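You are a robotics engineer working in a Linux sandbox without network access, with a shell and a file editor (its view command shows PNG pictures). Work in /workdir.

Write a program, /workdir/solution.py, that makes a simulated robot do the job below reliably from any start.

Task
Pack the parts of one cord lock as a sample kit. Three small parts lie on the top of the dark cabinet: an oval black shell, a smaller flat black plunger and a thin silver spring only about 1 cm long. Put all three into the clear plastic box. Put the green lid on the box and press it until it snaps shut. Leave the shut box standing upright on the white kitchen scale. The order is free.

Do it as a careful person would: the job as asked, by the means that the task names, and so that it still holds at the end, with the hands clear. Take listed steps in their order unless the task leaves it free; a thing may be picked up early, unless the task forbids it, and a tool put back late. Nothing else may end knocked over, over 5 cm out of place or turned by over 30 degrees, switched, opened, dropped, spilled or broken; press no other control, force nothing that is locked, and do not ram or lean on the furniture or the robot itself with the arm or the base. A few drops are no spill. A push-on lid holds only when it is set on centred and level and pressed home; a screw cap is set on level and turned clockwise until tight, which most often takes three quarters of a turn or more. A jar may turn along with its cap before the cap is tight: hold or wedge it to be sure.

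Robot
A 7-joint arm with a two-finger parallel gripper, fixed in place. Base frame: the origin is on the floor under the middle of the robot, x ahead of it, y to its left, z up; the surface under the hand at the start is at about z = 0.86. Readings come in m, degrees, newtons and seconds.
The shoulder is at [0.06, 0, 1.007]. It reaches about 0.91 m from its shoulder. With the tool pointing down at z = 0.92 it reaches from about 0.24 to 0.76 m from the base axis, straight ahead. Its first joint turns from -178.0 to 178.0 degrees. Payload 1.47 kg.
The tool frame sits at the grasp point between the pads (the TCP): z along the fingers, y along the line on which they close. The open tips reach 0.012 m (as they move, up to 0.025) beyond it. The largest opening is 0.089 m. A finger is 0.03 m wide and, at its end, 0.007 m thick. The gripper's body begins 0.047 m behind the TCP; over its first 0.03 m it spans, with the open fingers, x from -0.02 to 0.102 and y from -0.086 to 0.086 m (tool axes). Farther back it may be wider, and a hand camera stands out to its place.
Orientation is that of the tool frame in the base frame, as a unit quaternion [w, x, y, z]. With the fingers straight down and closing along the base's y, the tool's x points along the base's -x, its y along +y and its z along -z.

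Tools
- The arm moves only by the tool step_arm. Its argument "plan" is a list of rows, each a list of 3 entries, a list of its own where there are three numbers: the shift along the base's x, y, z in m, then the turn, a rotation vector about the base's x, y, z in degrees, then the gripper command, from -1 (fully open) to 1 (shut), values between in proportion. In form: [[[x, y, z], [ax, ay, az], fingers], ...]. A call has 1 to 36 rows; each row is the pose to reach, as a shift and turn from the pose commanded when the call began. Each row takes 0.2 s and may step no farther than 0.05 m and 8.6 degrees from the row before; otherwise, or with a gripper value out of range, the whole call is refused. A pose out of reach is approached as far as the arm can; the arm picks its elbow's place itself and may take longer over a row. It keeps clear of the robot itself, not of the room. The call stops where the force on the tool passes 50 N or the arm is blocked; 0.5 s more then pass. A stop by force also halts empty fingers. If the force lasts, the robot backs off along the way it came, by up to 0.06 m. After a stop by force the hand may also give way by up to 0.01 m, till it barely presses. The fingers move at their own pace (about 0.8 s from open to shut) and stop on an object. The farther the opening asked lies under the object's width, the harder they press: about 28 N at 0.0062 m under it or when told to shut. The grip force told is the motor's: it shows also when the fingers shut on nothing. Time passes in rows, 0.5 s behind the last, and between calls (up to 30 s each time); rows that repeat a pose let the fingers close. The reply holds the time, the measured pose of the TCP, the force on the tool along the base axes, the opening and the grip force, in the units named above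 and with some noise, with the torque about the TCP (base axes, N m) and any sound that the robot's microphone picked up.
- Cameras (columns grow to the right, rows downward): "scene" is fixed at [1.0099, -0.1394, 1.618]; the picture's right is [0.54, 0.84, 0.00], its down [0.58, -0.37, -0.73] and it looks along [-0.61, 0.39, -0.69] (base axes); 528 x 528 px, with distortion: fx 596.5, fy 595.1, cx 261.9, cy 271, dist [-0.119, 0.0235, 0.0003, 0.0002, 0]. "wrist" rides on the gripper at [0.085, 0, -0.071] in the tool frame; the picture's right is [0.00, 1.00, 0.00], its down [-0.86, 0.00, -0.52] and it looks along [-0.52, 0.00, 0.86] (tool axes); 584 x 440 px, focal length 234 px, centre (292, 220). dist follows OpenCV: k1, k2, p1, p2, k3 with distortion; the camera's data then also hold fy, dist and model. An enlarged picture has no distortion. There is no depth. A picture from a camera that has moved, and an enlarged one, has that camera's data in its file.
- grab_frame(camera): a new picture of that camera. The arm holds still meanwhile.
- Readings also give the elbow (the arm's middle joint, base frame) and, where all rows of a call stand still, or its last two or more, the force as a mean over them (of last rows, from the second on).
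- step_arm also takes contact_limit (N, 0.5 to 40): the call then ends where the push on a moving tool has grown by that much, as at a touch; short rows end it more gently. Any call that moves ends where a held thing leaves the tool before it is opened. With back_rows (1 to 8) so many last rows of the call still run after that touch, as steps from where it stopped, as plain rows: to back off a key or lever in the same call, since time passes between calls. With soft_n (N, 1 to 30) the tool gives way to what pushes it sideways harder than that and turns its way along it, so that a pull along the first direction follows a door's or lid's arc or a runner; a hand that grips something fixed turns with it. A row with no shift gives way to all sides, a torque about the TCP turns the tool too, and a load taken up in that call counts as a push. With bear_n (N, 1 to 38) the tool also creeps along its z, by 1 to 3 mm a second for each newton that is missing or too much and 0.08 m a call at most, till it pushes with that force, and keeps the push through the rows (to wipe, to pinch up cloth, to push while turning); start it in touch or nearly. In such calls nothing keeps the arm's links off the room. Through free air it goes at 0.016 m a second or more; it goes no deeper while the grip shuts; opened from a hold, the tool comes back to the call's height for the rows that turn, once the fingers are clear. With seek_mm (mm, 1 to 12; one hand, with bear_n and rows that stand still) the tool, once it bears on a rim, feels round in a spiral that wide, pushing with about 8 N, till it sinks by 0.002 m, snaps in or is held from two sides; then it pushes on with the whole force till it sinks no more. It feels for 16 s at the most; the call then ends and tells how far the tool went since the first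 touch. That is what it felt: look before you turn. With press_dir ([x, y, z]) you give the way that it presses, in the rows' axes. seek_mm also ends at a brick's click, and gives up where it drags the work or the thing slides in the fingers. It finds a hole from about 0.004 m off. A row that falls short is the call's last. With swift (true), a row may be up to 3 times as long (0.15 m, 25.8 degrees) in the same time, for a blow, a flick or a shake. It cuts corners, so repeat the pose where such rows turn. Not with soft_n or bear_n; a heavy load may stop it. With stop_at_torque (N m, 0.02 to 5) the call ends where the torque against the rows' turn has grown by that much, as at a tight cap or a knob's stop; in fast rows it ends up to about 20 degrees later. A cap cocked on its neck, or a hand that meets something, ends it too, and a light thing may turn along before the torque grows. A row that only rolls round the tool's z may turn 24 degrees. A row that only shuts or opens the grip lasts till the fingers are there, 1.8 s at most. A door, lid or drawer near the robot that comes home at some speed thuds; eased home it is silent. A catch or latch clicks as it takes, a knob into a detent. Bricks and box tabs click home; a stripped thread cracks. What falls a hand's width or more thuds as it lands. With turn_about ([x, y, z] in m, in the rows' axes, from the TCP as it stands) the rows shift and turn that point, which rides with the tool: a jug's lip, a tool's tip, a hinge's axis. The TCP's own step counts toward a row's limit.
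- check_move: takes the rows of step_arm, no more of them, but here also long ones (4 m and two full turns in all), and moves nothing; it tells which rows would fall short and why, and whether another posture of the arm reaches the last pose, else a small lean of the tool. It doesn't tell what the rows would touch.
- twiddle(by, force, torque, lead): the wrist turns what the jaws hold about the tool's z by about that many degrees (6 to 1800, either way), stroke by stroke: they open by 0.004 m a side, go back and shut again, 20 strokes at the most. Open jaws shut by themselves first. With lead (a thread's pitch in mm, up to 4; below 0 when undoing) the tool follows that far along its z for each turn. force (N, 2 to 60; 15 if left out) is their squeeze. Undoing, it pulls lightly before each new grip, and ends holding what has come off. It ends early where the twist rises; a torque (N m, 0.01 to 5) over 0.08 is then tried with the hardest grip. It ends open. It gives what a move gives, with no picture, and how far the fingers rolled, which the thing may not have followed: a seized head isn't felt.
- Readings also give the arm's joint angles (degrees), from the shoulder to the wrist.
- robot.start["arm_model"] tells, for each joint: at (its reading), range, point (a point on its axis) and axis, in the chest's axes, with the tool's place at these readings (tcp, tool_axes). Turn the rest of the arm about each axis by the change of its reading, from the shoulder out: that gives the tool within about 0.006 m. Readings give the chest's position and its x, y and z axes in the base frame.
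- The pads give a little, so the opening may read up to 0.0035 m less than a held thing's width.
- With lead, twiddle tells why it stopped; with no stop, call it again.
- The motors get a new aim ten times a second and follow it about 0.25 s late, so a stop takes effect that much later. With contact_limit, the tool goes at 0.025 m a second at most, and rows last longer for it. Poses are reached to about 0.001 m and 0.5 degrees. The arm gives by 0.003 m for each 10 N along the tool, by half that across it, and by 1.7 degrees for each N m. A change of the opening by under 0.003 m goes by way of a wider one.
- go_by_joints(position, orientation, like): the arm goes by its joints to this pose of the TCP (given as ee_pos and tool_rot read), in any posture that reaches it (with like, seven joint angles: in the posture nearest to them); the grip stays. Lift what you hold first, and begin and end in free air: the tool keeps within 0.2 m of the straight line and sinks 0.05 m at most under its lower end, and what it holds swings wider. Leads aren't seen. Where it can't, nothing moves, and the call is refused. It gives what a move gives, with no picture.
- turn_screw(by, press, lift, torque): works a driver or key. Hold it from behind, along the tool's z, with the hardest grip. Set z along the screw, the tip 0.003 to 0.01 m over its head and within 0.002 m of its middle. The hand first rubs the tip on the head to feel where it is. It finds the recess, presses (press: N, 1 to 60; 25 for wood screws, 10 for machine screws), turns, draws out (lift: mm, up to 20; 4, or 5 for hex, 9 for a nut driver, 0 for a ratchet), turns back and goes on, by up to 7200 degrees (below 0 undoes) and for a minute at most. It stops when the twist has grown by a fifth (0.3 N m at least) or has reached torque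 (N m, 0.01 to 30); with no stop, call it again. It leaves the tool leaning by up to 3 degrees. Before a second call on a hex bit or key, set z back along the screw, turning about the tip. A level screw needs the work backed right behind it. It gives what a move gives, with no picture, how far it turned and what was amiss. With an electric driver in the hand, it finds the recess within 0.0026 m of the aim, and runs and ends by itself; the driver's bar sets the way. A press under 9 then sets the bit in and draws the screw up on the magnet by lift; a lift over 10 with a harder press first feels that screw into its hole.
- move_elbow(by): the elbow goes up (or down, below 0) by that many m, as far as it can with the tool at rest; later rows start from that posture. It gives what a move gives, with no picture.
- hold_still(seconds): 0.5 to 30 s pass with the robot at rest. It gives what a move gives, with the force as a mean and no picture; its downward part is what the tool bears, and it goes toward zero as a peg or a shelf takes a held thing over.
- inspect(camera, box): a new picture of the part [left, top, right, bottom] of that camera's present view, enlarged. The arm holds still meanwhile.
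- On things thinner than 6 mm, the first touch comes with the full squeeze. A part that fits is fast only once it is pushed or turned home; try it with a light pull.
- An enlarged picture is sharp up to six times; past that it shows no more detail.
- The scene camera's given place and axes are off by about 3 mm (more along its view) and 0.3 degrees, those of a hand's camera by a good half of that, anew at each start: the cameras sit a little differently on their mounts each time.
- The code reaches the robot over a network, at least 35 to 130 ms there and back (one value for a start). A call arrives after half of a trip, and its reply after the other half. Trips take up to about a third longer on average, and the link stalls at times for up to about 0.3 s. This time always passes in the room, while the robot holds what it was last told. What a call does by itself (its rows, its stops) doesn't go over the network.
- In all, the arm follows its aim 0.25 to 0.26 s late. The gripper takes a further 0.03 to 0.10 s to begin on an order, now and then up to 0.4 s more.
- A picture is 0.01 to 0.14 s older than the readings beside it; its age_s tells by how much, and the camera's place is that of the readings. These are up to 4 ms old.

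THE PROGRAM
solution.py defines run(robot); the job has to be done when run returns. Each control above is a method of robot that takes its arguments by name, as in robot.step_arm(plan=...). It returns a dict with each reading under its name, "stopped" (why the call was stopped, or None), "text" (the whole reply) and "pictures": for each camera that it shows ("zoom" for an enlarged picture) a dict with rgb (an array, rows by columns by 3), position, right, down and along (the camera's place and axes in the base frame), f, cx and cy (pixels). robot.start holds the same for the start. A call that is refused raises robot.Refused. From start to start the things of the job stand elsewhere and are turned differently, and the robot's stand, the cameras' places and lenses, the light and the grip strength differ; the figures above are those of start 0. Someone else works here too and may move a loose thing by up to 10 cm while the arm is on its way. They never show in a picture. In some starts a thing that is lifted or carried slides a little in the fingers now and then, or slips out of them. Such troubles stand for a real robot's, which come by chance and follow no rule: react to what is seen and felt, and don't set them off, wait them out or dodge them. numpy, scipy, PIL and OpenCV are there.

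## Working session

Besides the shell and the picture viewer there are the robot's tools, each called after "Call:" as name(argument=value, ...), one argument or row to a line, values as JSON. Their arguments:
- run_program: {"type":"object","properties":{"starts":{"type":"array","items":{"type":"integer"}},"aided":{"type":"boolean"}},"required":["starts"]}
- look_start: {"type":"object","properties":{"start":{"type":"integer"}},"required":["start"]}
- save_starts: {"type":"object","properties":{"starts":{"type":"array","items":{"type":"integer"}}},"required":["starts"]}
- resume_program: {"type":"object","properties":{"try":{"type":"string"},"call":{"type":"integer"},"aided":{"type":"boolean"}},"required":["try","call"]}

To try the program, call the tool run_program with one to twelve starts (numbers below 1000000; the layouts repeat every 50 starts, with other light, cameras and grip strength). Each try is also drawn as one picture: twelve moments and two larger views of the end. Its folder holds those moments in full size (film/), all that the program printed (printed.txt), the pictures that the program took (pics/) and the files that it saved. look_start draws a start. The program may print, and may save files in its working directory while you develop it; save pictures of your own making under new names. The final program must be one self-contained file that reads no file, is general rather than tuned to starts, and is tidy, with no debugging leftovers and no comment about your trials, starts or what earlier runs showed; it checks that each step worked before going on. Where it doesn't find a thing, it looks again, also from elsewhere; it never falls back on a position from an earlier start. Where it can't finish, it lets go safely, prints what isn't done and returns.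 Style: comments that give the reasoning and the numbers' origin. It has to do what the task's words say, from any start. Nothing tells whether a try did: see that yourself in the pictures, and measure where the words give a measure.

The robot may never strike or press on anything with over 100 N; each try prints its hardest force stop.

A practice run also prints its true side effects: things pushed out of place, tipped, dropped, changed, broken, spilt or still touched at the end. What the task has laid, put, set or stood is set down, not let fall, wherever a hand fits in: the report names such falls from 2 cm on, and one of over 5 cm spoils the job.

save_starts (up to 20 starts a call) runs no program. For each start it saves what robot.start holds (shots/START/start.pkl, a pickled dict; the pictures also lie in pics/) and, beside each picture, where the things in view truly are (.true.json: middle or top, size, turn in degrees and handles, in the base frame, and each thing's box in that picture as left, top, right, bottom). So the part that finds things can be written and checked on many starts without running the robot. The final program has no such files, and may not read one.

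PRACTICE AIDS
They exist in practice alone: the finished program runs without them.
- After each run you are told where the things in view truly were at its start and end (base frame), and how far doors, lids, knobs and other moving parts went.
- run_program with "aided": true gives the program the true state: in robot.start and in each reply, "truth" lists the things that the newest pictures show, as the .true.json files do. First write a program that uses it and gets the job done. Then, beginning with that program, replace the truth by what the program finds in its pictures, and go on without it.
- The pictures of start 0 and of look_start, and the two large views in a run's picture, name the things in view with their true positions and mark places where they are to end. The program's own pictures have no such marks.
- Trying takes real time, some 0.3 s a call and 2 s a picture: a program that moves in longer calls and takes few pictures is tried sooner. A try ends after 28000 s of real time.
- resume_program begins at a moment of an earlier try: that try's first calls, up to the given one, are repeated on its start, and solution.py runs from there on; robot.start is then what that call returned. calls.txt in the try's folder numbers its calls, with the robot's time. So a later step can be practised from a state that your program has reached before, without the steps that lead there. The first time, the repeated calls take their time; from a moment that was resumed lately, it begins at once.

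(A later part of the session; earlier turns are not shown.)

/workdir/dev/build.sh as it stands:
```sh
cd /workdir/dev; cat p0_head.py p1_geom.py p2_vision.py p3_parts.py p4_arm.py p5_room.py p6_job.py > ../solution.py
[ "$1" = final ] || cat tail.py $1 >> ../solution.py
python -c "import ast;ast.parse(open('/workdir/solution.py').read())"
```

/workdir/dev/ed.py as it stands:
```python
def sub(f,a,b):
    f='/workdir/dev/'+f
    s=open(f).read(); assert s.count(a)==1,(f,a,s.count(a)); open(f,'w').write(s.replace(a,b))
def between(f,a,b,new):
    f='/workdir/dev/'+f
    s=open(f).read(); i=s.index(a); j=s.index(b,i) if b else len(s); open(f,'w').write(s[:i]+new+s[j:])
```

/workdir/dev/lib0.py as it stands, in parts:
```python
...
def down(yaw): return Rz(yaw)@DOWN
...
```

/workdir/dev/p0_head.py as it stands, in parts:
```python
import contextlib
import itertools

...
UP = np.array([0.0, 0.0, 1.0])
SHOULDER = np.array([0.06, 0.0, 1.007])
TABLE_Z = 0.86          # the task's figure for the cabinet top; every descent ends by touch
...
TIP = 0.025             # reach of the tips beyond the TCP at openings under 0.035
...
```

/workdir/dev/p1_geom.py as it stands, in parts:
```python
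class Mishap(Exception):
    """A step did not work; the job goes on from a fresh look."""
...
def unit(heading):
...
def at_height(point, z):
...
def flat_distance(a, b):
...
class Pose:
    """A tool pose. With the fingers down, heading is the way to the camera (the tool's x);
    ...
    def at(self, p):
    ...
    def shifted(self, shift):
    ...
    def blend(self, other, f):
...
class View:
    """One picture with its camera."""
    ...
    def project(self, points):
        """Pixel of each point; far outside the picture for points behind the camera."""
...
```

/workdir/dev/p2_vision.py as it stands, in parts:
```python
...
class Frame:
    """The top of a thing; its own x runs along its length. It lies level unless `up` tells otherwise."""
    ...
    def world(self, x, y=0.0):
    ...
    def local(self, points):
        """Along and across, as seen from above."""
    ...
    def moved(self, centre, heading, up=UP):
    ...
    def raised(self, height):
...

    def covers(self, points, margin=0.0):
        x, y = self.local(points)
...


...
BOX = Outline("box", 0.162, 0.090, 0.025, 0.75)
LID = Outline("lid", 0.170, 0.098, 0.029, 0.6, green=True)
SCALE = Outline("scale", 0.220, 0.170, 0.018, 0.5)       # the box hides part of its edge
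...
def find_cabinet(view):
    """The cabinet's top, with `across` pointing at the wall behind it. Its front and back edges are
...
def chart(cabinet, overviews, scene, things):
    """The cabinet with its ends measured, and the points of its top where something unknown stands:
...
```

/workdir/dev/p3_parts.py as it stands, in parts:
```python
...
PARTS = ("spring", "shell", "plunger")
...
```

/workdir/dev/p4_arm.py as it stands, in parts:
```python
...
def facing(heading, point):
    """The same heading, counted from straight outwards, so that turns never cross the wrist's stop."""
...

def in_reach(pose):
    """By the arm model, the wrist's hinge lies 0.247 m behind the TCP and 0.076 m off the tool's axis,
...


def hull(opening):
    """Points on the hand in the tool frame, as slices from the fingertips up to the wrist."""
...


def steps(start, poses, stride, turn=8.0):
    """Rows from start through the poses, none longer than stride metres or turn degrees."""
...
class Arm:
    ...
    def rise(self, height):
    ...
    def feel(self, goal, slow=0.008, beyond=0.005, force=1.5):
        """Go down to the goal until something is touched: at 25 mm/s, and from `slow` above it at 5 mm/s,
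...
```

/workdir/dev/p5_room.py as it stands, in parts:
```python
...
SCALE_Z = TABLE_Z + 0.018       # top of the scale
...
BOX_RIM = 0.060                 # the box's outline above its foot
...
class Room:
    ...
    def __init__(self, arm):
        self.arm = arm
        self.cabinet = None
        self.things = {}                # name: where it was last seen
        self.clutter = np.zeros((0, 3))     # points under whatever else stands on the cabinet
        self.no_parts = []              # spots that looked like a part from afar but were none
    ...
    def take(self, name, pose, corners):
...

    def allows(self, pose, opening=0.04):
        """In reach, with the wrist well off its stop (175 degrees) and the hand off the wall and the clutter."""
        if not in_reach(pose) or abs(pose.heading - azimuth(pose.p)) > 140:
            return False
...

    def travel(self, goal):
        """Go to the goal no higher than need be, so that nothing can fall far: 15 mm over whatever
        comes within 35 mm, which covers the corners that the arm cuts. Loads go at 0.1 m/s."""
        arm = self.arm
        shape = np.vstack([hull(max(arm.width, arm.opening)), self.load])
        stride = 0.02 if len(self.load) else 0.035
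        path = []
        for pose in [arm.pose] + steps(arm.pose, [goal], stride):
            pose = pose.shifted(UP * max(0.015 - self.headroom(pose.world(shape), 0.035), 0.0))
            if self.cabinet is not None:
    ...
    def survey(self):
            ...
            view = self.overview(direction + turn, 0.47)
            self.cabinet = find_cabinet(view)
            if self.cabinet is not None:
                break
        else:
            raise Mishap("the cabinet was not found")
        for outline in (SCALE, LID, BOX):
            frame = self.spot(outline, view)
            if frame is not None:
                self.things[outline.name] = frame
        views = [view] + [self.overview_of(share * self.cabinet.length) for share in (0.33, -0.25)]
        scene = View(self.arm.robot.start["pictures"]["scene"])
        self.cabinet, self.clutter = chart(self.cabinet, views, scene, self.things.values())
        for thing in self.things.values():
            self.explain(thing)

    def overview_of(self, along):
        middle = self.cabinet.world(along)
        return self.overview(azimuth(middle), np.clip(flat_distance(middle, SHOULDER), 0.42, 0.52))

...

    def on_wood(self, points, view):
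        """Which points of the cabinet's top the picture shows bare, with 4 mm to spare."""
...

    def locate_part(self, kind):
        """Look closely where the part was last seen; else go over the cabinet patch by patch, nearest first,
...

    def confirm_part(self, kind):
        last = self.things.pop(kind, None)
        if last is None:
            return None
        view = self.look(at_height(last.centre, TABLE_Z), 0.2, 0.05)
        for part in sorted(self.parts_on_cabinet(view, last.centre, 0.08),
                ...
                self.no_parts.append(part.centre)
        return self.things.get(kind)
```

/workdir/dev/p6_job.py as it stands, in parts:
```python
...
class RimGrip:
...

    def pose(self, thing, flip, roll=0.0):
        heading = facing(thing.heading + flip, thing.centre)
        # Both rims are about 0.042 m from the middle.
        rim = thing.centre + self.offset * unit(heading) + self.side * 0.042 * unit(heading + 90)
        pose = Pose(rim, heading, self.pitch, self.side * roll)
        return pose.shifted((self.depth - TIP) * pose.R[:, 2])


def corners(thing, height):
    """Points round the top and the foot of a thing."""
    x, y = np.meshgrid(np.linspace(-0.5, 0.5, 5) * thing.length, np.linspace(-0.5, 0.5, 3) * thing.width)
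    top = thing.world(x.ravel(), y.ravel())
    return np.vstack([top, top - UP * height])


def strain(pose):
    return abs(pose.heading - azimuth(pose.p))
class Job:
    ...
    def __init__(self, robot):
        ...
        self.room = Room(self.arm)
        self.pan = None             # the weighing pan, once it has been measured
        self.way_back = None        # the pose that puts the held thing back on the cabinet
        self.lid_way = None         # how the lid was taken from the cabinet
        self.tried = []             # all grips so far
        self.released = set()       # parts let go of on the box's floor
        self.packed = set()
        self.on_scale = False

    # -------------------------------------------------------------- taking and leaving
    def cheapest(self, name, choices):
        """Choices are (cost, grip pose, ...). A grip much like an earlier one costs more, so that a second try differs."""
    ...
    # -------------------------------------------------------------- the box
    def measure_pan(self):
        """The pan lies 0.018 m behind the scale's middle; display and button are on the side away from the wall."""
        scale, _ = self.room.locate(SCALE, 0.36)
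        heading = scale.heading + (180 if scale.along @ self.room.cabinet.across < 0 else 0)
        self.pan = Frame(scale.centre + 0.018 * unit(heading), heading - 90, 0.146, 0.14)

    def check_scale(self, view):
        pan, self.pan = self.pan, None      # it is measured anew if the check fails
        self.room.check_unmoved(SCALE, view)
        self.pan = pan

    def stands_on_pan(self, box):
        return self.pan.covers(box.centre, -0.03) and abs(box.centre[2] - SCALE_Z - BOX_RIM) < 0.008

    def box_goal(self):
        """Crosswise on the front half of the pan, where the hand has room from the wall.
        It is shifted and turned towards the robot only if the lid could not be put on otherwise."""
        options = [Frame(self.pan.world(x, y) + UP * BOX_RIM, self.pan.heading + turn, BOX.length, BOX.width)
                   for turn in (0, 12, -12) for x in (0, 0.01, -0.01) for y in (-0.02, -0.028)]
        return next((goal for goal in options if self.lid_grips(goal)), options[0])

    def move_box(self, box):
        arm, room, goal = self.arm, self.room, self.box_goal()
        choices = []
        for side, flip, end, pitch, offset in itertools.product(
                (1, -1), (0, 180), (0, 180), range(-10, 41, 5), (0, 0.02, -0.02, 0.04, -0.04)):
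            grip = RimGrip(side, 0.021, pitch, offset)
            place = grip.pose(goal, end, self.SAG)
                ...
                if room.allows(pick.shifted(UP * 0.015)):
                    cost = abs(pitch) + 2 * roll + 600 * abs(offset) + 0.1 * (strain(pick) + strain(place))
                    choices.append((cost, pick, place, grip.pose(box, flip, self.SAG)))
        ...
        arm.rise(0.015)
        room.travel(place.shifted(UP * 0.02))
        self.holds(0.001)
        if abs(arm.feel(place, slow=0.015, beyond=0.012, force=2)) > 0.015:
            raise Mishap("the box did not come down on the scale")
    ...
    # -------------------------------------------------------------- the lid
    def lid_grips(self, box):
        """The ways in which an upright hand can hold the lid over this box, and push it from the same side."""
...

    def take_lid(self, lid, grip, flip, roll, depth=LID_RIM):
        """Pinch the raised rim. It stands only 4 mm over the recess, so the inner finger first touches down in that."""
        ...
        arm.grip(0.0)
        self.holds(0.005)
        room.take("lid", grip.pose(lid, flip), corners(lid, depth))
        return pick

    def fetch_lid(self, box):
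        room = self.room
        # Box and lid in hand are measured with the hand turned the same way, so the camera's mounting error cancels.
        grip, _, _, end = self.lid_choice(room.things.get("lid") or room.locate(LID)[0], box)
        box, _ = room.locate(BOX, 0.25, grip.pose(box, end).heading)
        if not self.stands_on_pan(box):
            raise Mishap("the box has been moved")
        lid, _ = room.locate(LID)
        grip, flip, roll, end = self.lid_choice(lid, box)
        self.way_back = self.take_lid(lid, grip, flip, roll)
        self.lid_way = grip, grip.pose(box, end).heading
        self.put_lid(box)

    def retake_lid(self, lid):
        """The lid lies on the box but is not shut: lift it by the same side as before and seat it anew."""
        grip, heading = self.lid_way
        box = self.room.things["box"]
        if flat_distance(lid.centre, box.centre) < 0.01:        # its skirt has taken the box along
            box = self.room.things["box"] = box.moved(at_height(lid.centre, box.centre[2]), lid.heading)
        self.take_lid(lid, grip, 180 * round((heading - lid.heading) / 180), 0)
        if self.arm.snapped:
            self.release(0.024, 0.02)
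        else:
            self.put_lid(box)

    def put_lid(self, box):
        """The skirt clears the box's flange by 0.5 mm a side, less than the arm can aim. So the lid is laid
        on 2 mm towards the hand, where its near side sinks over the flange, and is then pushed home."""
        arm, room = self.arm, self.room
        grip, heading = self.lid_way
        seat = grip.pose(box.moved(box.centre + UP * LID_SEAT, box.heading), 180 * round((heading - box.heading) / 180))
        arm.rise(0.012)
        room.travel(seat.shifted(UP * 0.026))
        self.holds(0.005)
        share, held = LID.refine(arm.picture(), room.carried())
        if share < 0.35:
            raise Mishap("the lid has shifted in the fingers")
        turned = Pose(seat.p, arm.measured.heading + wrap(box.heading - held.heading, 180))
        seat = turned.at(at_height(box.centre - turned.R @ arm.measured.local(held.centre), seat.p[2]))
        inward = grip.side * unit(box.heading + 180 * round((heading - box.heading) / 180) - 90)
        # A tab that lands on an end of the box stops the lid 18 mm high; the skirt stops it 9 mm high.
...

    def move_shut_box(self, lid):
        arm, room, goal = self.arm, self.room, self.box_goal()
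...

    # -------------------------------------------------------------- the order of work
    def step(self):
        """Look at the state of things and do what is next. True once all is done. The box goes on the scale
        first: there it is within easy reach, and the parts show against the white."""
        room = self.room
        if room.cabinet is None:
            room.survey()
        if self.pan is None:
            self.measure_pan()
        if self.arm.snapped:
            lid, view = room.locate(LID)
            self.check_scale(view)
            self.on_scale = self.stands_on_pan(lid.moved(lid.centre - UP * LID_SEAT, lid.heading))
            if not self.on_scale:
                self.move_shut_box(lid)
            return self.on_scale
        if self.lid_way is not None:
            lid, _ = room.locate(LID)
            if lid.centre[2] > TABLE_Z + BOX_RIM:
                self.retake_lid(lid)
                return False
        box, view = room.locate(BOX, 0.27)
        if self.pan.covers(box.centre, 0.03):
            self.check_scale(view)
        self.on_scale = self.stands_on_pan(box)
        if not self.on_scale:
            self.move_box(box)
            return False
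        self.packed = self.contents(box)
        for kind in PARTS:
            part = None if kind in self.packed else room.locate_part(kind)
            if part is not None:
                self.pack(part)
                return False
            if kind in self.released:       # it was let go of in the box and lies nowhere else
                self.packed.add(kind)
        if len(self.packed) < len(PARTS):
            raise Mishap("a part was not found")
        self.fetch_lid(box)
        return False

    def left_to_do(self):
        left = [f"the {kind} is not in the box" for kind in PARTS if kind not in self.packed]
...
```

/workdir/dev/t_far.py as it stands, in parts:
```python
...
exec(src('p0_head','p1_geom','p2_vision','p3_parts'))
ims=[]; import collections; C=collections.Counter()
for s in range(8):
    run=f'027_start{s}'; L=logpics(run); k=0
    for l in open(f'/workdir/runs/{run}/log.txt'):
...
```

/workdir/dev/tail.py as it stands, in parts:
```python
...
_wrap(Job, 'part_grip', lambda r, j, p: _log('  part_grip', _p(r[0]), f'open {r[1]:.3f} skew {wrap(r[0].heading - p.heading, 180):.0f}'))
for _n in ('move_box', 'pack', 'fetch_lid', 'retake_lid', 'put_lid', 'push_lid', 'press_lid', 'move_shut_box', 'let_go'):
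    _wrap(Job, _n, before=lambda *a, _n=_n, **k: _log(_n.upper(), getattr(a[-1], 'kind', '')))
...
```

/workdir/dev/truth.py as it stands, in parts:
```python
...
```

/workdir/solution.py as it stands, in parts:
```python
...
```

```bash
cd /workdir/dev; python t_reach.py; grep -h "TRUTH\|MISHAP" ../runs/02[6-9]_start*/log.txt | grep -i "left\|slip\|hold nothing" | cut -c1-120 | head -20
```

```text
12 736 -15 -4 3 8 14 ang 36
5 728 -1 11 16 19 24 ang 24
13 718 8 21 26 28 33 ang 22
15 696 26 38 44 48 53 ang -29
25 696 29 41 46 49 53 ang -22
24 695 32 45 48 50 54 ang 17
19 678 43 54 60 64 69 ang 28
37 676 44 56 61 65 71 ang -29
18 678 47 60 64 65 69 ang -18
16 680 47 61 63 64 67 ang 12
[]
[(0.83, 14), (0.83, 2), (0.81, 15), (0.81, 4), (0.8, 34), (0.8, 22)]
[(0.71, 15), (0.65, 38), (0.64, 8), (0.62, 18), (0.59, 26), (0.58, 27)]
[(0.81, 22), (0.79, 25), (0.75, 4), (0.7, 30), (0.7, 2), (0.67, 34)]
[(0.62, 32), (0.61, 35), (0.59, 3), (0.56, 5), (0.54, 11), (0.54, 1)]
[ 12  28.8] MISHAP the arm stopped in row 15: the held thing left the tool
[ 27  64.4] MISHAP the arm stopped in row 23: the held thing left the tool
[208 391.5] MISHAP the fingers hold nothing
[217 413.2] MISHAP the fingers hold nothing
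[226 434.9] MISHAP the fingers hold nothing
[235 456.9] MISHAP the fingers hold nothing
[244 478.7] MISHAP the fingers hold nothing
[253 500.2] MISHAP the fingers hold nothing
[262 522.1] MISHAP the fingers hold nothing
[271 544.0] MISHAP the fingers hold nothing
[280 566.1] MISHAP the fingers hold nothing
[349 690.1] MISHAP the fingers hold nothing
[358 711.6] MISHAP the fingers hold nothing
[367 733.7] MISHAP the fingers hold nothing
[376 755.5] MISHAP the fingers hold nothing
[385 777.6] MISHAP the fingers hold nothing
[394 799.8] MISHAP the fingers hold nothing
[156 322.1] MISHAP the fingers hold nothing
[165 344.5] MISHAP the fingers hold nothing
[174 367.0] MISHAP the fingers hold nothing
```

```bash
cd /workdir; grep -A22 "FETCH_LID" runs/029_start7/log.txt | grep -v match | cut -c1-150 | head -40; for d in runs/02[89]_start*; do grep -B3 "PUT_LID" $d/log.txt | grep "feel\|grip" | tr '\n' ' ' | sed 's/  */ /g' | cut -c1-170; echo; done | grep feel
```

```text
[ 78 182.4] FETCH_LID 
[ 80 185.9]   refine box 0.99 (0.6406,0.2076,0.9404) h90.2 162.0x90.0  err along 1.6 across -0.6 yaw 0.2 tilt 0 z [0.878, 0.939]
[ 82 190.4]   refine lid 0.99 (0.3525,-0.1024,0.8852) h0.1 170.0x98.0  err along 2.5 across 0.6 yaw 0.1 tilt 0 z [0.87, 0.887]
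[ 82 190.4]   refine lid 0.99 (0.3525,-0.1024,0.8852) h180.1 170.0x98.0  err along -2.5 across -0.6 yaw 0.1 tilt 0 z [0.87, 0.887]
[ 84 193.4]   CHECK lid
[ 84 193.4]   refine lid 0.91 (0.3526,-0.1024,0.8848) h0.1 170.0x98.0  err along 2.6 across 0.6 yaw 0.1 tilt 0 z [0.87, 0.887]
[ 85 198.2]   feel -0.2 xy err 0.1 at (0.3523,-0.0605,0.9078) h0.2 p-0.1 r-0.1 w 0.0299
[ 87 201.1]   grip 0.0000 -> 0.0
[ 87 201.1] MISHAP the fingers hold nothing
[ 87 201.1] LET_GO 
[ 88 202.6]   grip 0.0100 -> 0.01
[ 91 209.2]   refine box 0.64 (0.6107,0.3397,0.8752) h0.0 162.0x90.0  err along -29.3 across 133.7 yaw 0.0 tilt 0 z [0.878, 0.939]
[ 91 209.2]   refine box 0.98 (0.6426,0.2077,0.9405) h90.3 162.0x90.0  err along 1.6 across -2.6 yaw 0.3 tilt 0 z [0.878, 0.939]
[ 91 209.2]   CHECK scale
[ 91 209.2]   refine scale 0.58 (0.6420,0.2080,0.8936) h0.2 220.0x170.0  err along 2.0 across 1.0 yaw 0.2 tilt 0 z [0.86, 0.878]
[ 93 211.5] contents {'shell', 'plunger', 'spring'}
[ 93 211.5] FETCH_LID 
[ 95 216.2]   refine box 0.98 (0.6418,0.2047,0.9404) h90.3 162.0x90.0  err along -1.3 across -1.8 yaw 0.3 tilt 0 z [0.878, 0.939]
[ 97 220.6]   refine lid 0.95 (0.3522,-0.1011,0.8849) h-0.4 170.0x98.0  err along 3.2 across 1.0 yaw 0.6 tilt 0 z [0.87, 0.887]
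[ 97 220.6]   refine lid 0.94 (0.3522,-0.1010,0.8849) h-0.4 170.0x98.0  err along 3.2 across 1.0 yaw 0.6 tilt 0 z [0.87, 0.887]
[ 99 223.6]   CHECK lid
[ 99 223.6]   refine lid 0.90 (0.3520,-0.1006,0.8850) h-0.5 170.0x98.0  err along 2.9 across 1.4 yaw 0.5 tilt 0 z [0.87, 0.887]
[100 228.6]   feel -0.2 xy err 0.7 at (0.3517,-0.1437,0.9078) h-0.3 p0.0 r-0.0 w 0.0303
[102 231.4]   grip 0.0000 -> 0.0121
[102 231.4] PUT_LID 
[105 238.9]   refine lid 0.89 (0.6444,0.2060,0.9714) h-89.5 170.0x98.0  err along 1.0 across 2.4 yaw -0.5 tilt 0 z [0.955, 0.973]
[107 245.0]   feel 9.0 xy err 0.7 at (0.5956,0.2026,0.9775) h-89.4 p0.0 r-0.2 w 0.0121
[108 246.4]   grip 0.0220 -> 0.0221
[109 247.9]   lid-box u -0.1 v -3.0 z 36 tilt 9 yaw 1.0
[109 247.9] PUSH_LID 
[113 257.2]   lid-box u 0.0 v 0.0 z 31 tilt 0 yaw 0.0
[113 257.2] PRESS_LID 
[115 264.6]   HEARD snap
[115 264.6]   feel -3.3 xy err 0.8 at (0.6423,0.2055,0.9662) h-80.8 p0.0 r-0.3 w 0.0
[ 84 189.6] feel 0.0 xy err 0.5 at (0.4494,0.1168,0.9080) h44.6 p-0.2 r-0.1 w 0.03 [ 86 192.4] grip 0.0000 -> 0.012 
[ 79 168.8] feel -0.2 xy err 1.1 at (0.6561,0.2029,0.9078) h-89.7 p0.2 r0.0 w 0.03 [ 81 171.7] grip 0.0000 -> 0.0119 
[ 81 180.5] feel 0.0 xy err 0.9 at (0.4102,0.1540,0.9080) h45.0 p-0.1 r-0.3 w 0.0296 [ 83 183.2] grip 0.0000 -> 0.0119 
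[ 85 185.9] feel 0.0 xy err 1.3 at (0.6288,0.2523,0.9080) h89.9 p0.1 r-0.2 w 0.0298 [ 87 188.6] grip 0.0000 -> 0.012 
[ 81 177.9] feel -0.2 xy err 0.1 at (0.6743,0.2883,0.9078) h89.9 p-0.0 r-0.2 w 0.0299 [ 83 180.8] grip 0.0000 -> 0.0119 
[ 92 197.7] feel -0.1 xy err 0.5 at (0.6389,0.1998,0.9079) h90.2 p-0.0 r0.2 w 0.0299 [ 94 200.4] grip 0.0000 -> 0.0122 
[ 86 185.6] feel -0.1 xy err 1.8 at (0.6788,0.2511,0.9079) h89.9 p0.0 r0.2 w 0.0298 [ 88 188.4] grip 0.0000 -> 0.0122 
[ 85 188.8] feel -0.3 xy err 0.8 at (0.3108,0.2533,0.9077) h44.8 p-0.0 r0.1 w 0.0301 [ 87 191.6] grip 0.0000 -> 0.0119 
[ 79 173.1] feel -0.2 xy err 0.3 at (0.3006,-0.5889,0.9078) h-180.1 p0.0 r-0.0 w 0.0299 [ 81 175.8] grip 0.0000 -> 0.012 
[ 76 175.6] feel -0.1 xy err 0.7 at (0.4036,0.1630,0.9079) h45.0 p0.1 r0.0 w 0.03 [ 78 178.4] grip 0.0000 -> 0.012 
[ 99 214.5] feel 0.0 xy err 0.4 at (0.3035,-0.6166,0.9080) h-180.2 p-0.0 r-0.1 w 0.0299 [101 217.4] grip 0.0000 -> 0.0122 
[100 228.6] feel -0.2 xy err 0.7 at (0.3517,-0.1437,0.9078) h-0.3 p0.0 r-0.0 w 0.0303 [102 231.4] grip 0.0000 -> 0.0121 
```

```bash
cd /workdir/dev; cat > /tmp/e2.py <<'EOF'
import sys; sys.path.insert(0,'/workdir/dev')
from ed import *
# ---- arm
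between('p4_arm.py','def in_reach(','def hull(','''def in_reach(pose, spare=0.01):
    """By the arm model, the wrist's hinge lies 0.247 m behind the TCP and 0.076 m off the tool's axis,
    and the arm spans 0.649 m to it. Nearer than 0.19 m the arm meets itself."""
    offset = pose.world([0, 0, -0.247]) - SHOULDER
    along = offset @ pose.R[:, 2]
    aside = np.sqrt(max(offset @ offset - along ** 2, 0.0))
    return np.hypot(along, aside - 0.076) < 0.649 - spare and np.hypot(*offset[:2]) > 0.19


''')
# ---- room
sub('p5_room.py','''    def allows(self, pose, opening=0.04):''','''    def allows(self, pose, opening=0.04, spare=0.01):''')
sub('p5_room.py','if not in_reach(pose) or abs','if not in_reach(pose, spare) or abs')
sub('p5_room.py','''        self.cabinet = None
''','''        self.cabinet = None
        self.pan = None                 # the scale's weighing pan, with `across` pointing at the wall
''')
sub('p5_room.py','''    def travel(self, goal):
        """Go to the goal no higher than need be, so that nothing can fall far: 15 mm over whatever
        comes within 35 mm, which covers the corners that the arm cuts. Loads go at 0.1 m/s."""
        arm = self.arm
        shape = np.vstack([hull(max(arm.width, arm.opening)), self.load])
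        stride = 0.02 if len(self.load) else 0.035
        path = []
        for pose in [arm.pose] + steps(arm.pose, [goal], stride):
''','''    def detour(self, goal):
        """A pose to pass with a load so that, should it slip, it lands on bare wood: not on the scale's
        button, which lies 0.1 m before the pan's middle, nor on the lid or the floor."""
        pose, load = self.arm.pose, self.carried()
        ends = load.centre, goal.world(pose.local(load.centre))
        bends = np.vstack([np.mean(ends, axis=0), self.cabinet.grid(0.03)])
        reach = max(flat_distance(end, SHOULDER) for end in ends) + 0.02
        bends = bends[(np.hypot(*(bends - SHOULDER).T[:2]) < reach)]
        controls = Frame(self.pan.world(0.0, -0.1), self.pan.heading, SCALE.width, 0.06)
        lengths, cost = [np.hypot(*(bends - end).T[:2]) for end in ends], 0.0
        for end, length in zip(ends, lengths):
            way = np.linspace(end, bends, 25)
            risky = ~self.cabinet.covers(way, -0.02) | controls.covers(way, load.width / 2 + 0.015)
            if "lid" in self.things:
                risky |= self.things["lid"].covers(way, load.width / 2 + 0.015)
            cost += length * (1 + 8 * risky.mean(axis=0))
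        best = cost.argmin()
        via = pose.blend(goal, lengths[0][best] / (lengths[0][best] + lengths[1][best] + 1e-9))
        return via.at(at_height(bends[best] - via.R @ pose.local(load.centre), min(pose.p[2], goal.p[2])))

    def travel(self, goal):
        """Go to the goal no higher than need be, so that nothing can fall far: 15 mm over whatever
        comes within 35 mm, which covers the corners that the arm cuts. Loads go at 0.1 m/s."""
        arm = self.arm
        shape = np.vstack([hull(max(arm.width, arm.opening)), self.load])
        stops, stride = ([goal], 0.035) if self.held is None else ([self.detour(goal), goal], 0.02)
        path = []
        for pose in [arm.pose] + steps(arm.pose, stops, stride):
''')
sub('p2_vision.py','''    def covers(self, points, margin=0.0):''','''    def grid(self, step):
        """Points all over it, at most a step apart."""
        x, y = np.meshgrid(*(np.linspace(-size / 2, size / 2, int(size / step) + 2) for size in (self.length, self.width)))
        return self.world(x.ravel(), y.ravel())

    def covers(self, points, margin=0.0):''')
between('p5_room.py','    def locate_part(','    def confirm_part','''    def locate_part(self, kinds):
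        """One of these parts. Look closely where they were last seen; else go over the cabinet patch by patch,
        nearest first, and then once more from lower down. None if they are nowhere."""
        origin = next((self.things[kind].centre for kind in kinds if kind in self.things), at_height(SHOULDER, TABLE_Z))
        spots = self.cabinet.grid(0.02)
        spots = spots[(np.linalg.norm(spots - SHOULDER, axis=1) < 0.86) & ~self.near_clutter(spots, 0.08)]
        for distance, radius in ((0.42, 0.14), (0.32, 0.1)):
            left = spots
            while True:
                for kind in kinds:
                    if self.confirm_part(kind):
                        return self.things[kind]
                if len(left) < 4:
                    break
                nearest = left[np.linalg.norm(left - origin, axis=1).argmin()]
                middle = left[np.linalg.norm(left - nearest, axis=1) < 1.1 * radius].mean(axis=0)
                view = self.look(middle, distance, radius)
                for part in self.parts_on_cabinet(view, middle, 1.8 * radius):
                    if all(flat_distance(part.centre, spot) > 0.012 for spot in self.no_parts):
                        self.things[part.kind] = part
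                u, v = view.project(left)       # a part is only found whole, so 40 pixels of border don't count
                seen = (abs(u - view.width / 2) < view.width / 2 - 40) & (abs(v - view.height / 2) < view.height / 2 - 40)
                left = left[~seen & (np.linalg.norm(left - nearest, axis=1) > 0.03)]
        return None

''')
sub('p5_room.py','''        if last is None:
            return None
        view = self.look(at_height(last''','''        if last is None:
            return False
        view = self.look(at_height(last''')
sub('p5_room.py','''        return self.things.get(kind)''','''        return kind in self.things''')
sub('p5_room.py','''    def on_wood(self''','''    def measure_pan(self):
        """The pan lies 0.018 m behind the scale's middle; display and button are on the side away from the wall."""
        scale, _ = self.locate(SCALE, 0.36)
        heading = scale.heading + (180 if scale.along @ self.cabinet.across < 0 else 0)
        self.pan = Frame(scale.centre + 0.018 * unit(heading), heading - 90, 0.146, 0.14)

    def check_scale(self, view):
        pan, self.pan = self.pan, None      # it is measured anew if the check fails
        self.check_unmoved(SCALE, view)
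        self.pan = pan

    def stands_on_pan(self, box):
        return self.pan.covers(box.centre, -0.027) and abs(box.centre[2] - SCALE_Z - BOX_RIM) < 0.008

    def free_places(self, lid):
        """Where else on the cabinet the lid could lie, 25 mm clear of all things and of where it is now;
        nearest first."""
        middles = sorted(self.cabinet.grid(0.03), key=lambda middle: flat_distance(middle, lid.centre))
        for middle, turn in itertools.product(middles, (0, 90)):
            place = lid.moved(middle + UP * LID_RIM, lid.heading + turn)
            points = place.grid(0.02)
            if (self.cabinet.covers(points, -0.02).all() and not self.near_clutter(points, 0.05).any()
                    and not any(thing.covers(points, 0.025).any() for thing in self.things.values())):
                yield place

    def on_wood(self''')
# ---- job
between('p6_job.py','    def pose(self, thing, flip','def strain','''    def pose(self, thing, flip, roll=0.0):
        heading, way = facing(thing.heading + flip, thing.centre), np.cos(np.radians(flip))
        rim = thing.world(way * self.offset, way * self.side * 0.042)       # both rims are about that far out
        lean = -np.degrees(np.arcsin([thing.up @ unit(heading), thing.up @ unit(heading - 90)]))
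        pose = Pose(rim, heading, self.pitch + lean[0], self.side * roll + lean[1])
        return pose.shifted((self.depth - TIP) * pose.R[:, 2])


def corners(thing, height):
    """Points all over the top and the foot of a thing."""
    top = thing.grid(0.05)
    return np.vstack([top, top - thing.up * height])


''')
sub('p6_job.py','''        self.pan = None             # the weighing pan, once it has been measured
''','')
sub('p6_job.py','''        self.lid_way = None         # how the lid was taken from the cabinet
''','''        self.lid_loose = False      # whether the lid may have been left on top of something
''')
between('p6_job.py','    def measure_pan(','        choices = []\n        for side, flip, end','''    def box_goal(self):
        """Crosswise on the front half of the pan, where the hand has room from the wall.
        It is shifted and turned towards the robot only if the lid could not be put on otherwise."""
        pan = self.room.pan
        options = [Frame(pan.world(x, y) + UP * BOX_RIM, pan.heading + turn, BOX.length, BOX.width)
                   for turn in (0, 8, -8, 15, -15) for x in (0, 0.012, -0.012) for y in (-0.02, -0.027, -0.034)]
        return next((goal for spare in (0.02, 0.015, 0.01, 0.005) for goal in options if self.lid_grips(goal, spare)),
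                    options[0])

    def move_box(self, box):
        """Take it by a wall, near the middle: farther along, its weight slowly twists it in the fingers."""
        arm, room, goal = self.arm, self.room, self.box_goal()
''')
sub('p6_job.py','range(-10, 41, 5), (0, 0.02, -0.02, 0.04, -0.04)):','range(-10, 46, 5), (0, 0.01, -0.01, 0.02, -0.02)):')
sub('p6_job.py','600 * abs(offset)','1500 * abs(offset)')
sub('p6_job.py','''        room.travel(place.shifted(UP * 0.02))
        self.holds(0.001)
        if abs(arm.feel(place, slow=0.015, beyond=0.012, force=2)) > 0.015:''','''        room.travel(place.shifted(UP * 0.028))
        self.holds(0.001)
        if not -0.012 < arm.feel(place, slow=0.02, beyond=0.012, force=2) < 0.028:''')
between('p6_job.py','    def lid_grips(','    def take_lid','''    def lid_grips(self, box, spare=0.003):
        """The ways in which an upright hand can hold the lid over this box, and push it from the same side."""
        ways = []
        for grip, end in itertools.product((RimGrip(1, 0.001), RimGrip(-1, 0.001)), (0, 180)):
            pose = grip.pose(box.raised(LID_SEAT + 0.026), end)
            if all(self.room.allows(pose.shifted(-grip.side * back * pose.R[:, 1]), spare=spare) for back in (0, 0.023)):
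                ways.append((grip, end))
        return ways

    def lid_choice(self, lid, box):
        choices = []
        for (grip, end), flip, roll in itertools.product(self.lid_grips(box), (0, 180), range(0, 26, 5)):
            pick = grip.pose(lid, flip, roll)
            if self.room.allows(pick.shifted(UP * 0.02), spare=0.005):
                cost = 4 * roll + 0.2 * (strain(pick) + strain(grip.pose(box, end)))
                choices.append((cost, pick, grip, flip, roll, end))
        return self.cheapest("lid", choices)[1:]

''')
between('p6_job.py','        room.take("lid", grip.pose(lid, flip)','        self.holds(0.005)\n        share, held','''        room.take("lid", grip.pose(lid, flip), corners(lid, depth))
        self.way_back, self.lid_loose = pick, True
        arm.rise(0.012)

    def move_lid(self, lid, goal, depth):
        """Carry the lid, with or without the box under it, and set it down by touch."""
        grip, flip, roll, end = self.lid_choice(lid, goal.raised(-LID_SEAT))
        self.take_lid(lid, grip, flip, roll, depth)
        self.room.things.pop("box", None) if self.arm.snapped else None
        place = grip.pose(goal, end)
        self.room.travel(place.shifted(UP * 0.02))
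        self.holds(0.005)
        if abs(self.arm.feel(place, slow=0.018)) > 0.018:
            raise Mishap("the lid did not come down where it should")
        self.release(0.024, 0.02)

    def lay_lid_aside(self, lid):
        goal = next((place for place in self.room.free_places(lid) if len(self.lid_grips(place, 0.02)) > 2), None)
        if goal is None:
            raise Mishap("there is no room for the lid")
        self.move_lid(lid, goal, LID_RIM)

    def fetch_lid(self, box):
        room = self.room
        # Box and lid in hand are measured with the hand turned the same way, so the camera's mounting error cancels.
        grip, _, _, end = self.lid_choice(room.things.get("lid") or room.locate(LID)[0], box)
        box, _ = room.locate(BOX, 0.25, grip.pose(box, end).heading)
        if not room.stands_on_pan(box):
            raise Mishap("the box has been moved")
        lid, _ = room.locate(LID)
        grip, flip, roll, end = self.lid_choice(lid, box)
        self.take_lid(lid, grip, flip, roll)
        self.put_lid(box, grip, end)

    def put_lid(self, box, grip, end):
        """The skirt clears the box's flange by 0.5 mm a side, less than the arm can aim. So the lid is laid
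        on 2 mm towards the hand, where its near side sinks over the flange, and is then pushed home."""
        arm, room = self.arm, self.room
        seat = grip.pose(box.raised(LID_SEAT), end)
        room.travel(seat.shifted(UP * 0.026))
''')
sub('p6_job.py','inward = grip.side * unit(box.heading + 180 * round((heading - box.heading) / 180) - 90)','inward = grip.side * unit(box.heading + end - 90)')
between('p6_job.py','    def move_shut_box','    def left_to_do','''    # -------------------------------------------------------------- the order of work
    def step(self):
        """Look at the state of things and do what is next. True once all is done. The box goes on the scale
        first: there it is within easy reach, and the parts show against the white."""
        room = self.room
        if room.cabinet is None:
            room.survey()
        if room.pan is None:
            room.measure_pan()
        if self.arm.snapped:
            lid, view = room.locate(LID)
            room.check_scale(view)
            self.on_scale = room.stands_on_pan(lid.raised(-LID_SEAT))
            if not self.on_scale:
                self.move_lid(lid, self.box_goal().raised(LID_SEAT), BOX_RIM + LID_SEAT)
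            return self.on_scale
        if self.lid_loose:
            lid, _ = room.locate(LID)
            if lid.highest > TABLE_Z + LID_RIM + 0.01:
                self.lay_lid_aside(lid)
                return False
            self.lid_loose = False
        box, view = room.locate(BOX, 0.27)
        if room.pan.covers(box.centre, 0.03):
            room.check_scale(view)
        self.on_scale = room.stands_on_pan(box)
        if not self.on_scale or not self.lid_grips(box):
            self.move_box(box)
            return False
        self.packed = self.contents(box)
        missing = [kind for kind in PARTS if kind not in self.packed]
        part = room.locate_part(missing) if missing else None
        if part is not None:
            self.pack(part)
        elif self.released.issuperset(missing):     # they were let go of in the box and lie nowhere else
            self.packed.update(missing)
            self.fetch_lid(box)
        else:
            self.searches += 1
            self.lay_lid_aside(room.locate(LID)[0])     # it stands on two tabs, so a part fits under it
        return False

''')
sub('p6_job.py','''        self.on_scale = False

''','''        self.on_scale = False
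        self.searches = 0           # searches of the whole cabinet that found nothing

''')
sub('tail.py',"'retake_lid', ","'lay_lid_aside', ")
sub('tail.py',"'move_shut_box'","'move_lid'")
EOF
python /tmp/e2.py && bash build.sh; sed -n '/^def run/,$p' p6_job.py
```

```text
def run(robot):
    job = Job(robot)
    for _ in range(12):     # six steps do the job; the rest are for mishaps
        try:
            if job.step():
                print("Done: the three parts are in the shut box, which stands on the scale.")
                return
        except Mishap as mishap:
            print(f"Going on from a fresh look, since {mishap}.")
            job.let_go()
    print(f"Not done: {'; '.join(job.left_to_do())}.")
```

```bash
cd /workdir/dev; cat > /tmp/e3.py <<'EOF'
import sys; sys.path.insert(0,'/workdir/dev')
from ed import *
sub('p0_head.py','import contextlib\n','import collections\nimport contextlib\n')
between('p6_job.py','    def move_lid(','    def lay_lid_aside','''    def move_lid(self, lid, goal):
        """Carry the lid and set it down by touch. If it lies on the box, that may come along."""
        arm, depth = self.arm, min(lid.centre[2] - TABLE_Z, BOX_RIM + LID_SEAT)
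        grip, flip, roll, end = self.lid_choice(lid, goal.raised(-LID_SEAT))
        self.take_lid(lid, grip, flip, roll, depth)
        place, above = grip.pose(goal, end), max(TABLE_Z + depth - goal.centre[2], 0.0) + 0.02
        self.room.travel(place.shifted(UP * above))
        self.holds(0.005)
        height = arm.feel(place, slow=above, beyond=0.012)
        if height < -0.012:
            raise Mishap("the lid did not come down")
        arm.snapped |= height > 0.035       # a lid that bears the box is shut
        self.release(0.024, 0.02)

''')
sub('p6_job.py','self.move_lid(lid, goal, LID_RIM)','self.move_lid(lid, goal)')
sub('p6_job.py','self.box_goal().raised(LID_SEAT), BOX_RIM + LID_SEAT)','self.box_goal().raised(LID_SEAT))')
sub('p6_job.py','''        if self.arm.snapped:
            lid, view''','''        if self.arm.snapped:
            room.things.pop("box", None)        # from now on the lid stands for both
            lid, view''')
sub('p6_job.py','''        pick = grip.pose(lid, flip, roll)
        arm.opening = 0.03
''','''        pick, was_shut = grip.pose(lid, flip, roll), arm.snapped
        arm.opening = 0.03
''')
sub('p6_job.py','''        self.holds(0.005)
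        room.take("lid"''','''        self.holds(0.005)
        if arm.snapped and not was_shut:
            raise Mishap("the lid has snapped shut at the touch")
        room.take("lid"''')
sub('p6_job.py','''                cost = 4 * roll + 0.2 * (strain(pick) + strain(grip.pose(box, end)))
''','''                tight = self.room.headroom(pick.world(hull(0.03)), 0.005, ["lid"]) < 0
                cost = 100 * tight + 4 * roll + 0.2 * (strain(pick) + strain(grip.pose(box, end)))
''')
sub('p6_job.py','''        else:
            self.searches += 1
            self.lay_lid_aside(room.locate(LID)[0])     # it stands on two tabs, so a part fits under it
''','''        elif not self.looked_under_lid:     # it stands on two tabs, so a part fits under it
            self.lay_lid_aside(room.locate(LID)[0])
            self.looked_under_lid = True
        else:
            raise Mishap("a part was not found")
''')
sub('p6_job.py','''        self.searches = 0           # searches of the whole cabinet that found nothing
''','''        self.looked_under_lid = False
''')
between('p6_job.py','def run(robot)',None,'''def run(robot):
    job, mishaps = Job(robot), collections.Counter()
    for _ in range(30):     # six steps do the job; the rest are for mishaps
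        try:
            if job.step():
                print("Done: the three parts are in the shut box, which stands on the scale.")
                return
        except Mishap as mishap:
            print(f"Going on from a fresh look, since {mishap}.")
            job.let_go()
            mishaps[str(mishap)] += 1
            if mishaps[str(mishap)] == 3:       # no chance any more: perhaps the room was seen wrongly
                job.room.surveyed = False
            elif mishaps[str(mishap)] == 6:
                break
    print(f"Not done: {'; '.join(job.left_to_do())}.")
''')
sub('p6_job.py','if room.cabinet is None:','if not room.surveyed:')
sub('p5_room.py','''        self.cabinet = None
        self.pan''','''        self.surveyed = False
        self.cabinet = None
        self.pan''')
between('p5_room.py','            self.cabinet = find_cabinet(view)','    def overview_of','''            cabinet = find_cabinet(view)
            if cabinet is not None:
                break
        else:
            raise Mishap("the cabinet was not found")
        self.cabinet, self.pan, self.no_parts = cabinet, None, []
        for outline in (SCALE, LID, BOX):
            frame = self.things.get(outline.name) or self.spot(outline, view)
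            if frame is not None:
                self.things[outline.name] = frame
        views = [view] + [self.overview_of(share * cabinet.length) for share in (0.33, -0.25)]
        scene = View(self.arm.robot.start["pictures"]["scene"])
        self.cabinet, self.clutter = chart(cabinet, views, scene, self.things.values())
        for thing in self.things.values():
            self.explain(thing)
        self.surveyed = True

''')
sub('p5_room.py','25 mm clear of all things','45 mm clear of all things')
sub('p5_room.py','thing.covers(points, 0.025).any()','thing.covers(points, 0.045).any()')
EOF
python /tmp/e3.py && bash build.sh; cp p*.py bak/; python -m pyflakes ../solution.py 2>&1 | head
```

```text
python3.13: No module named pyflakes
```

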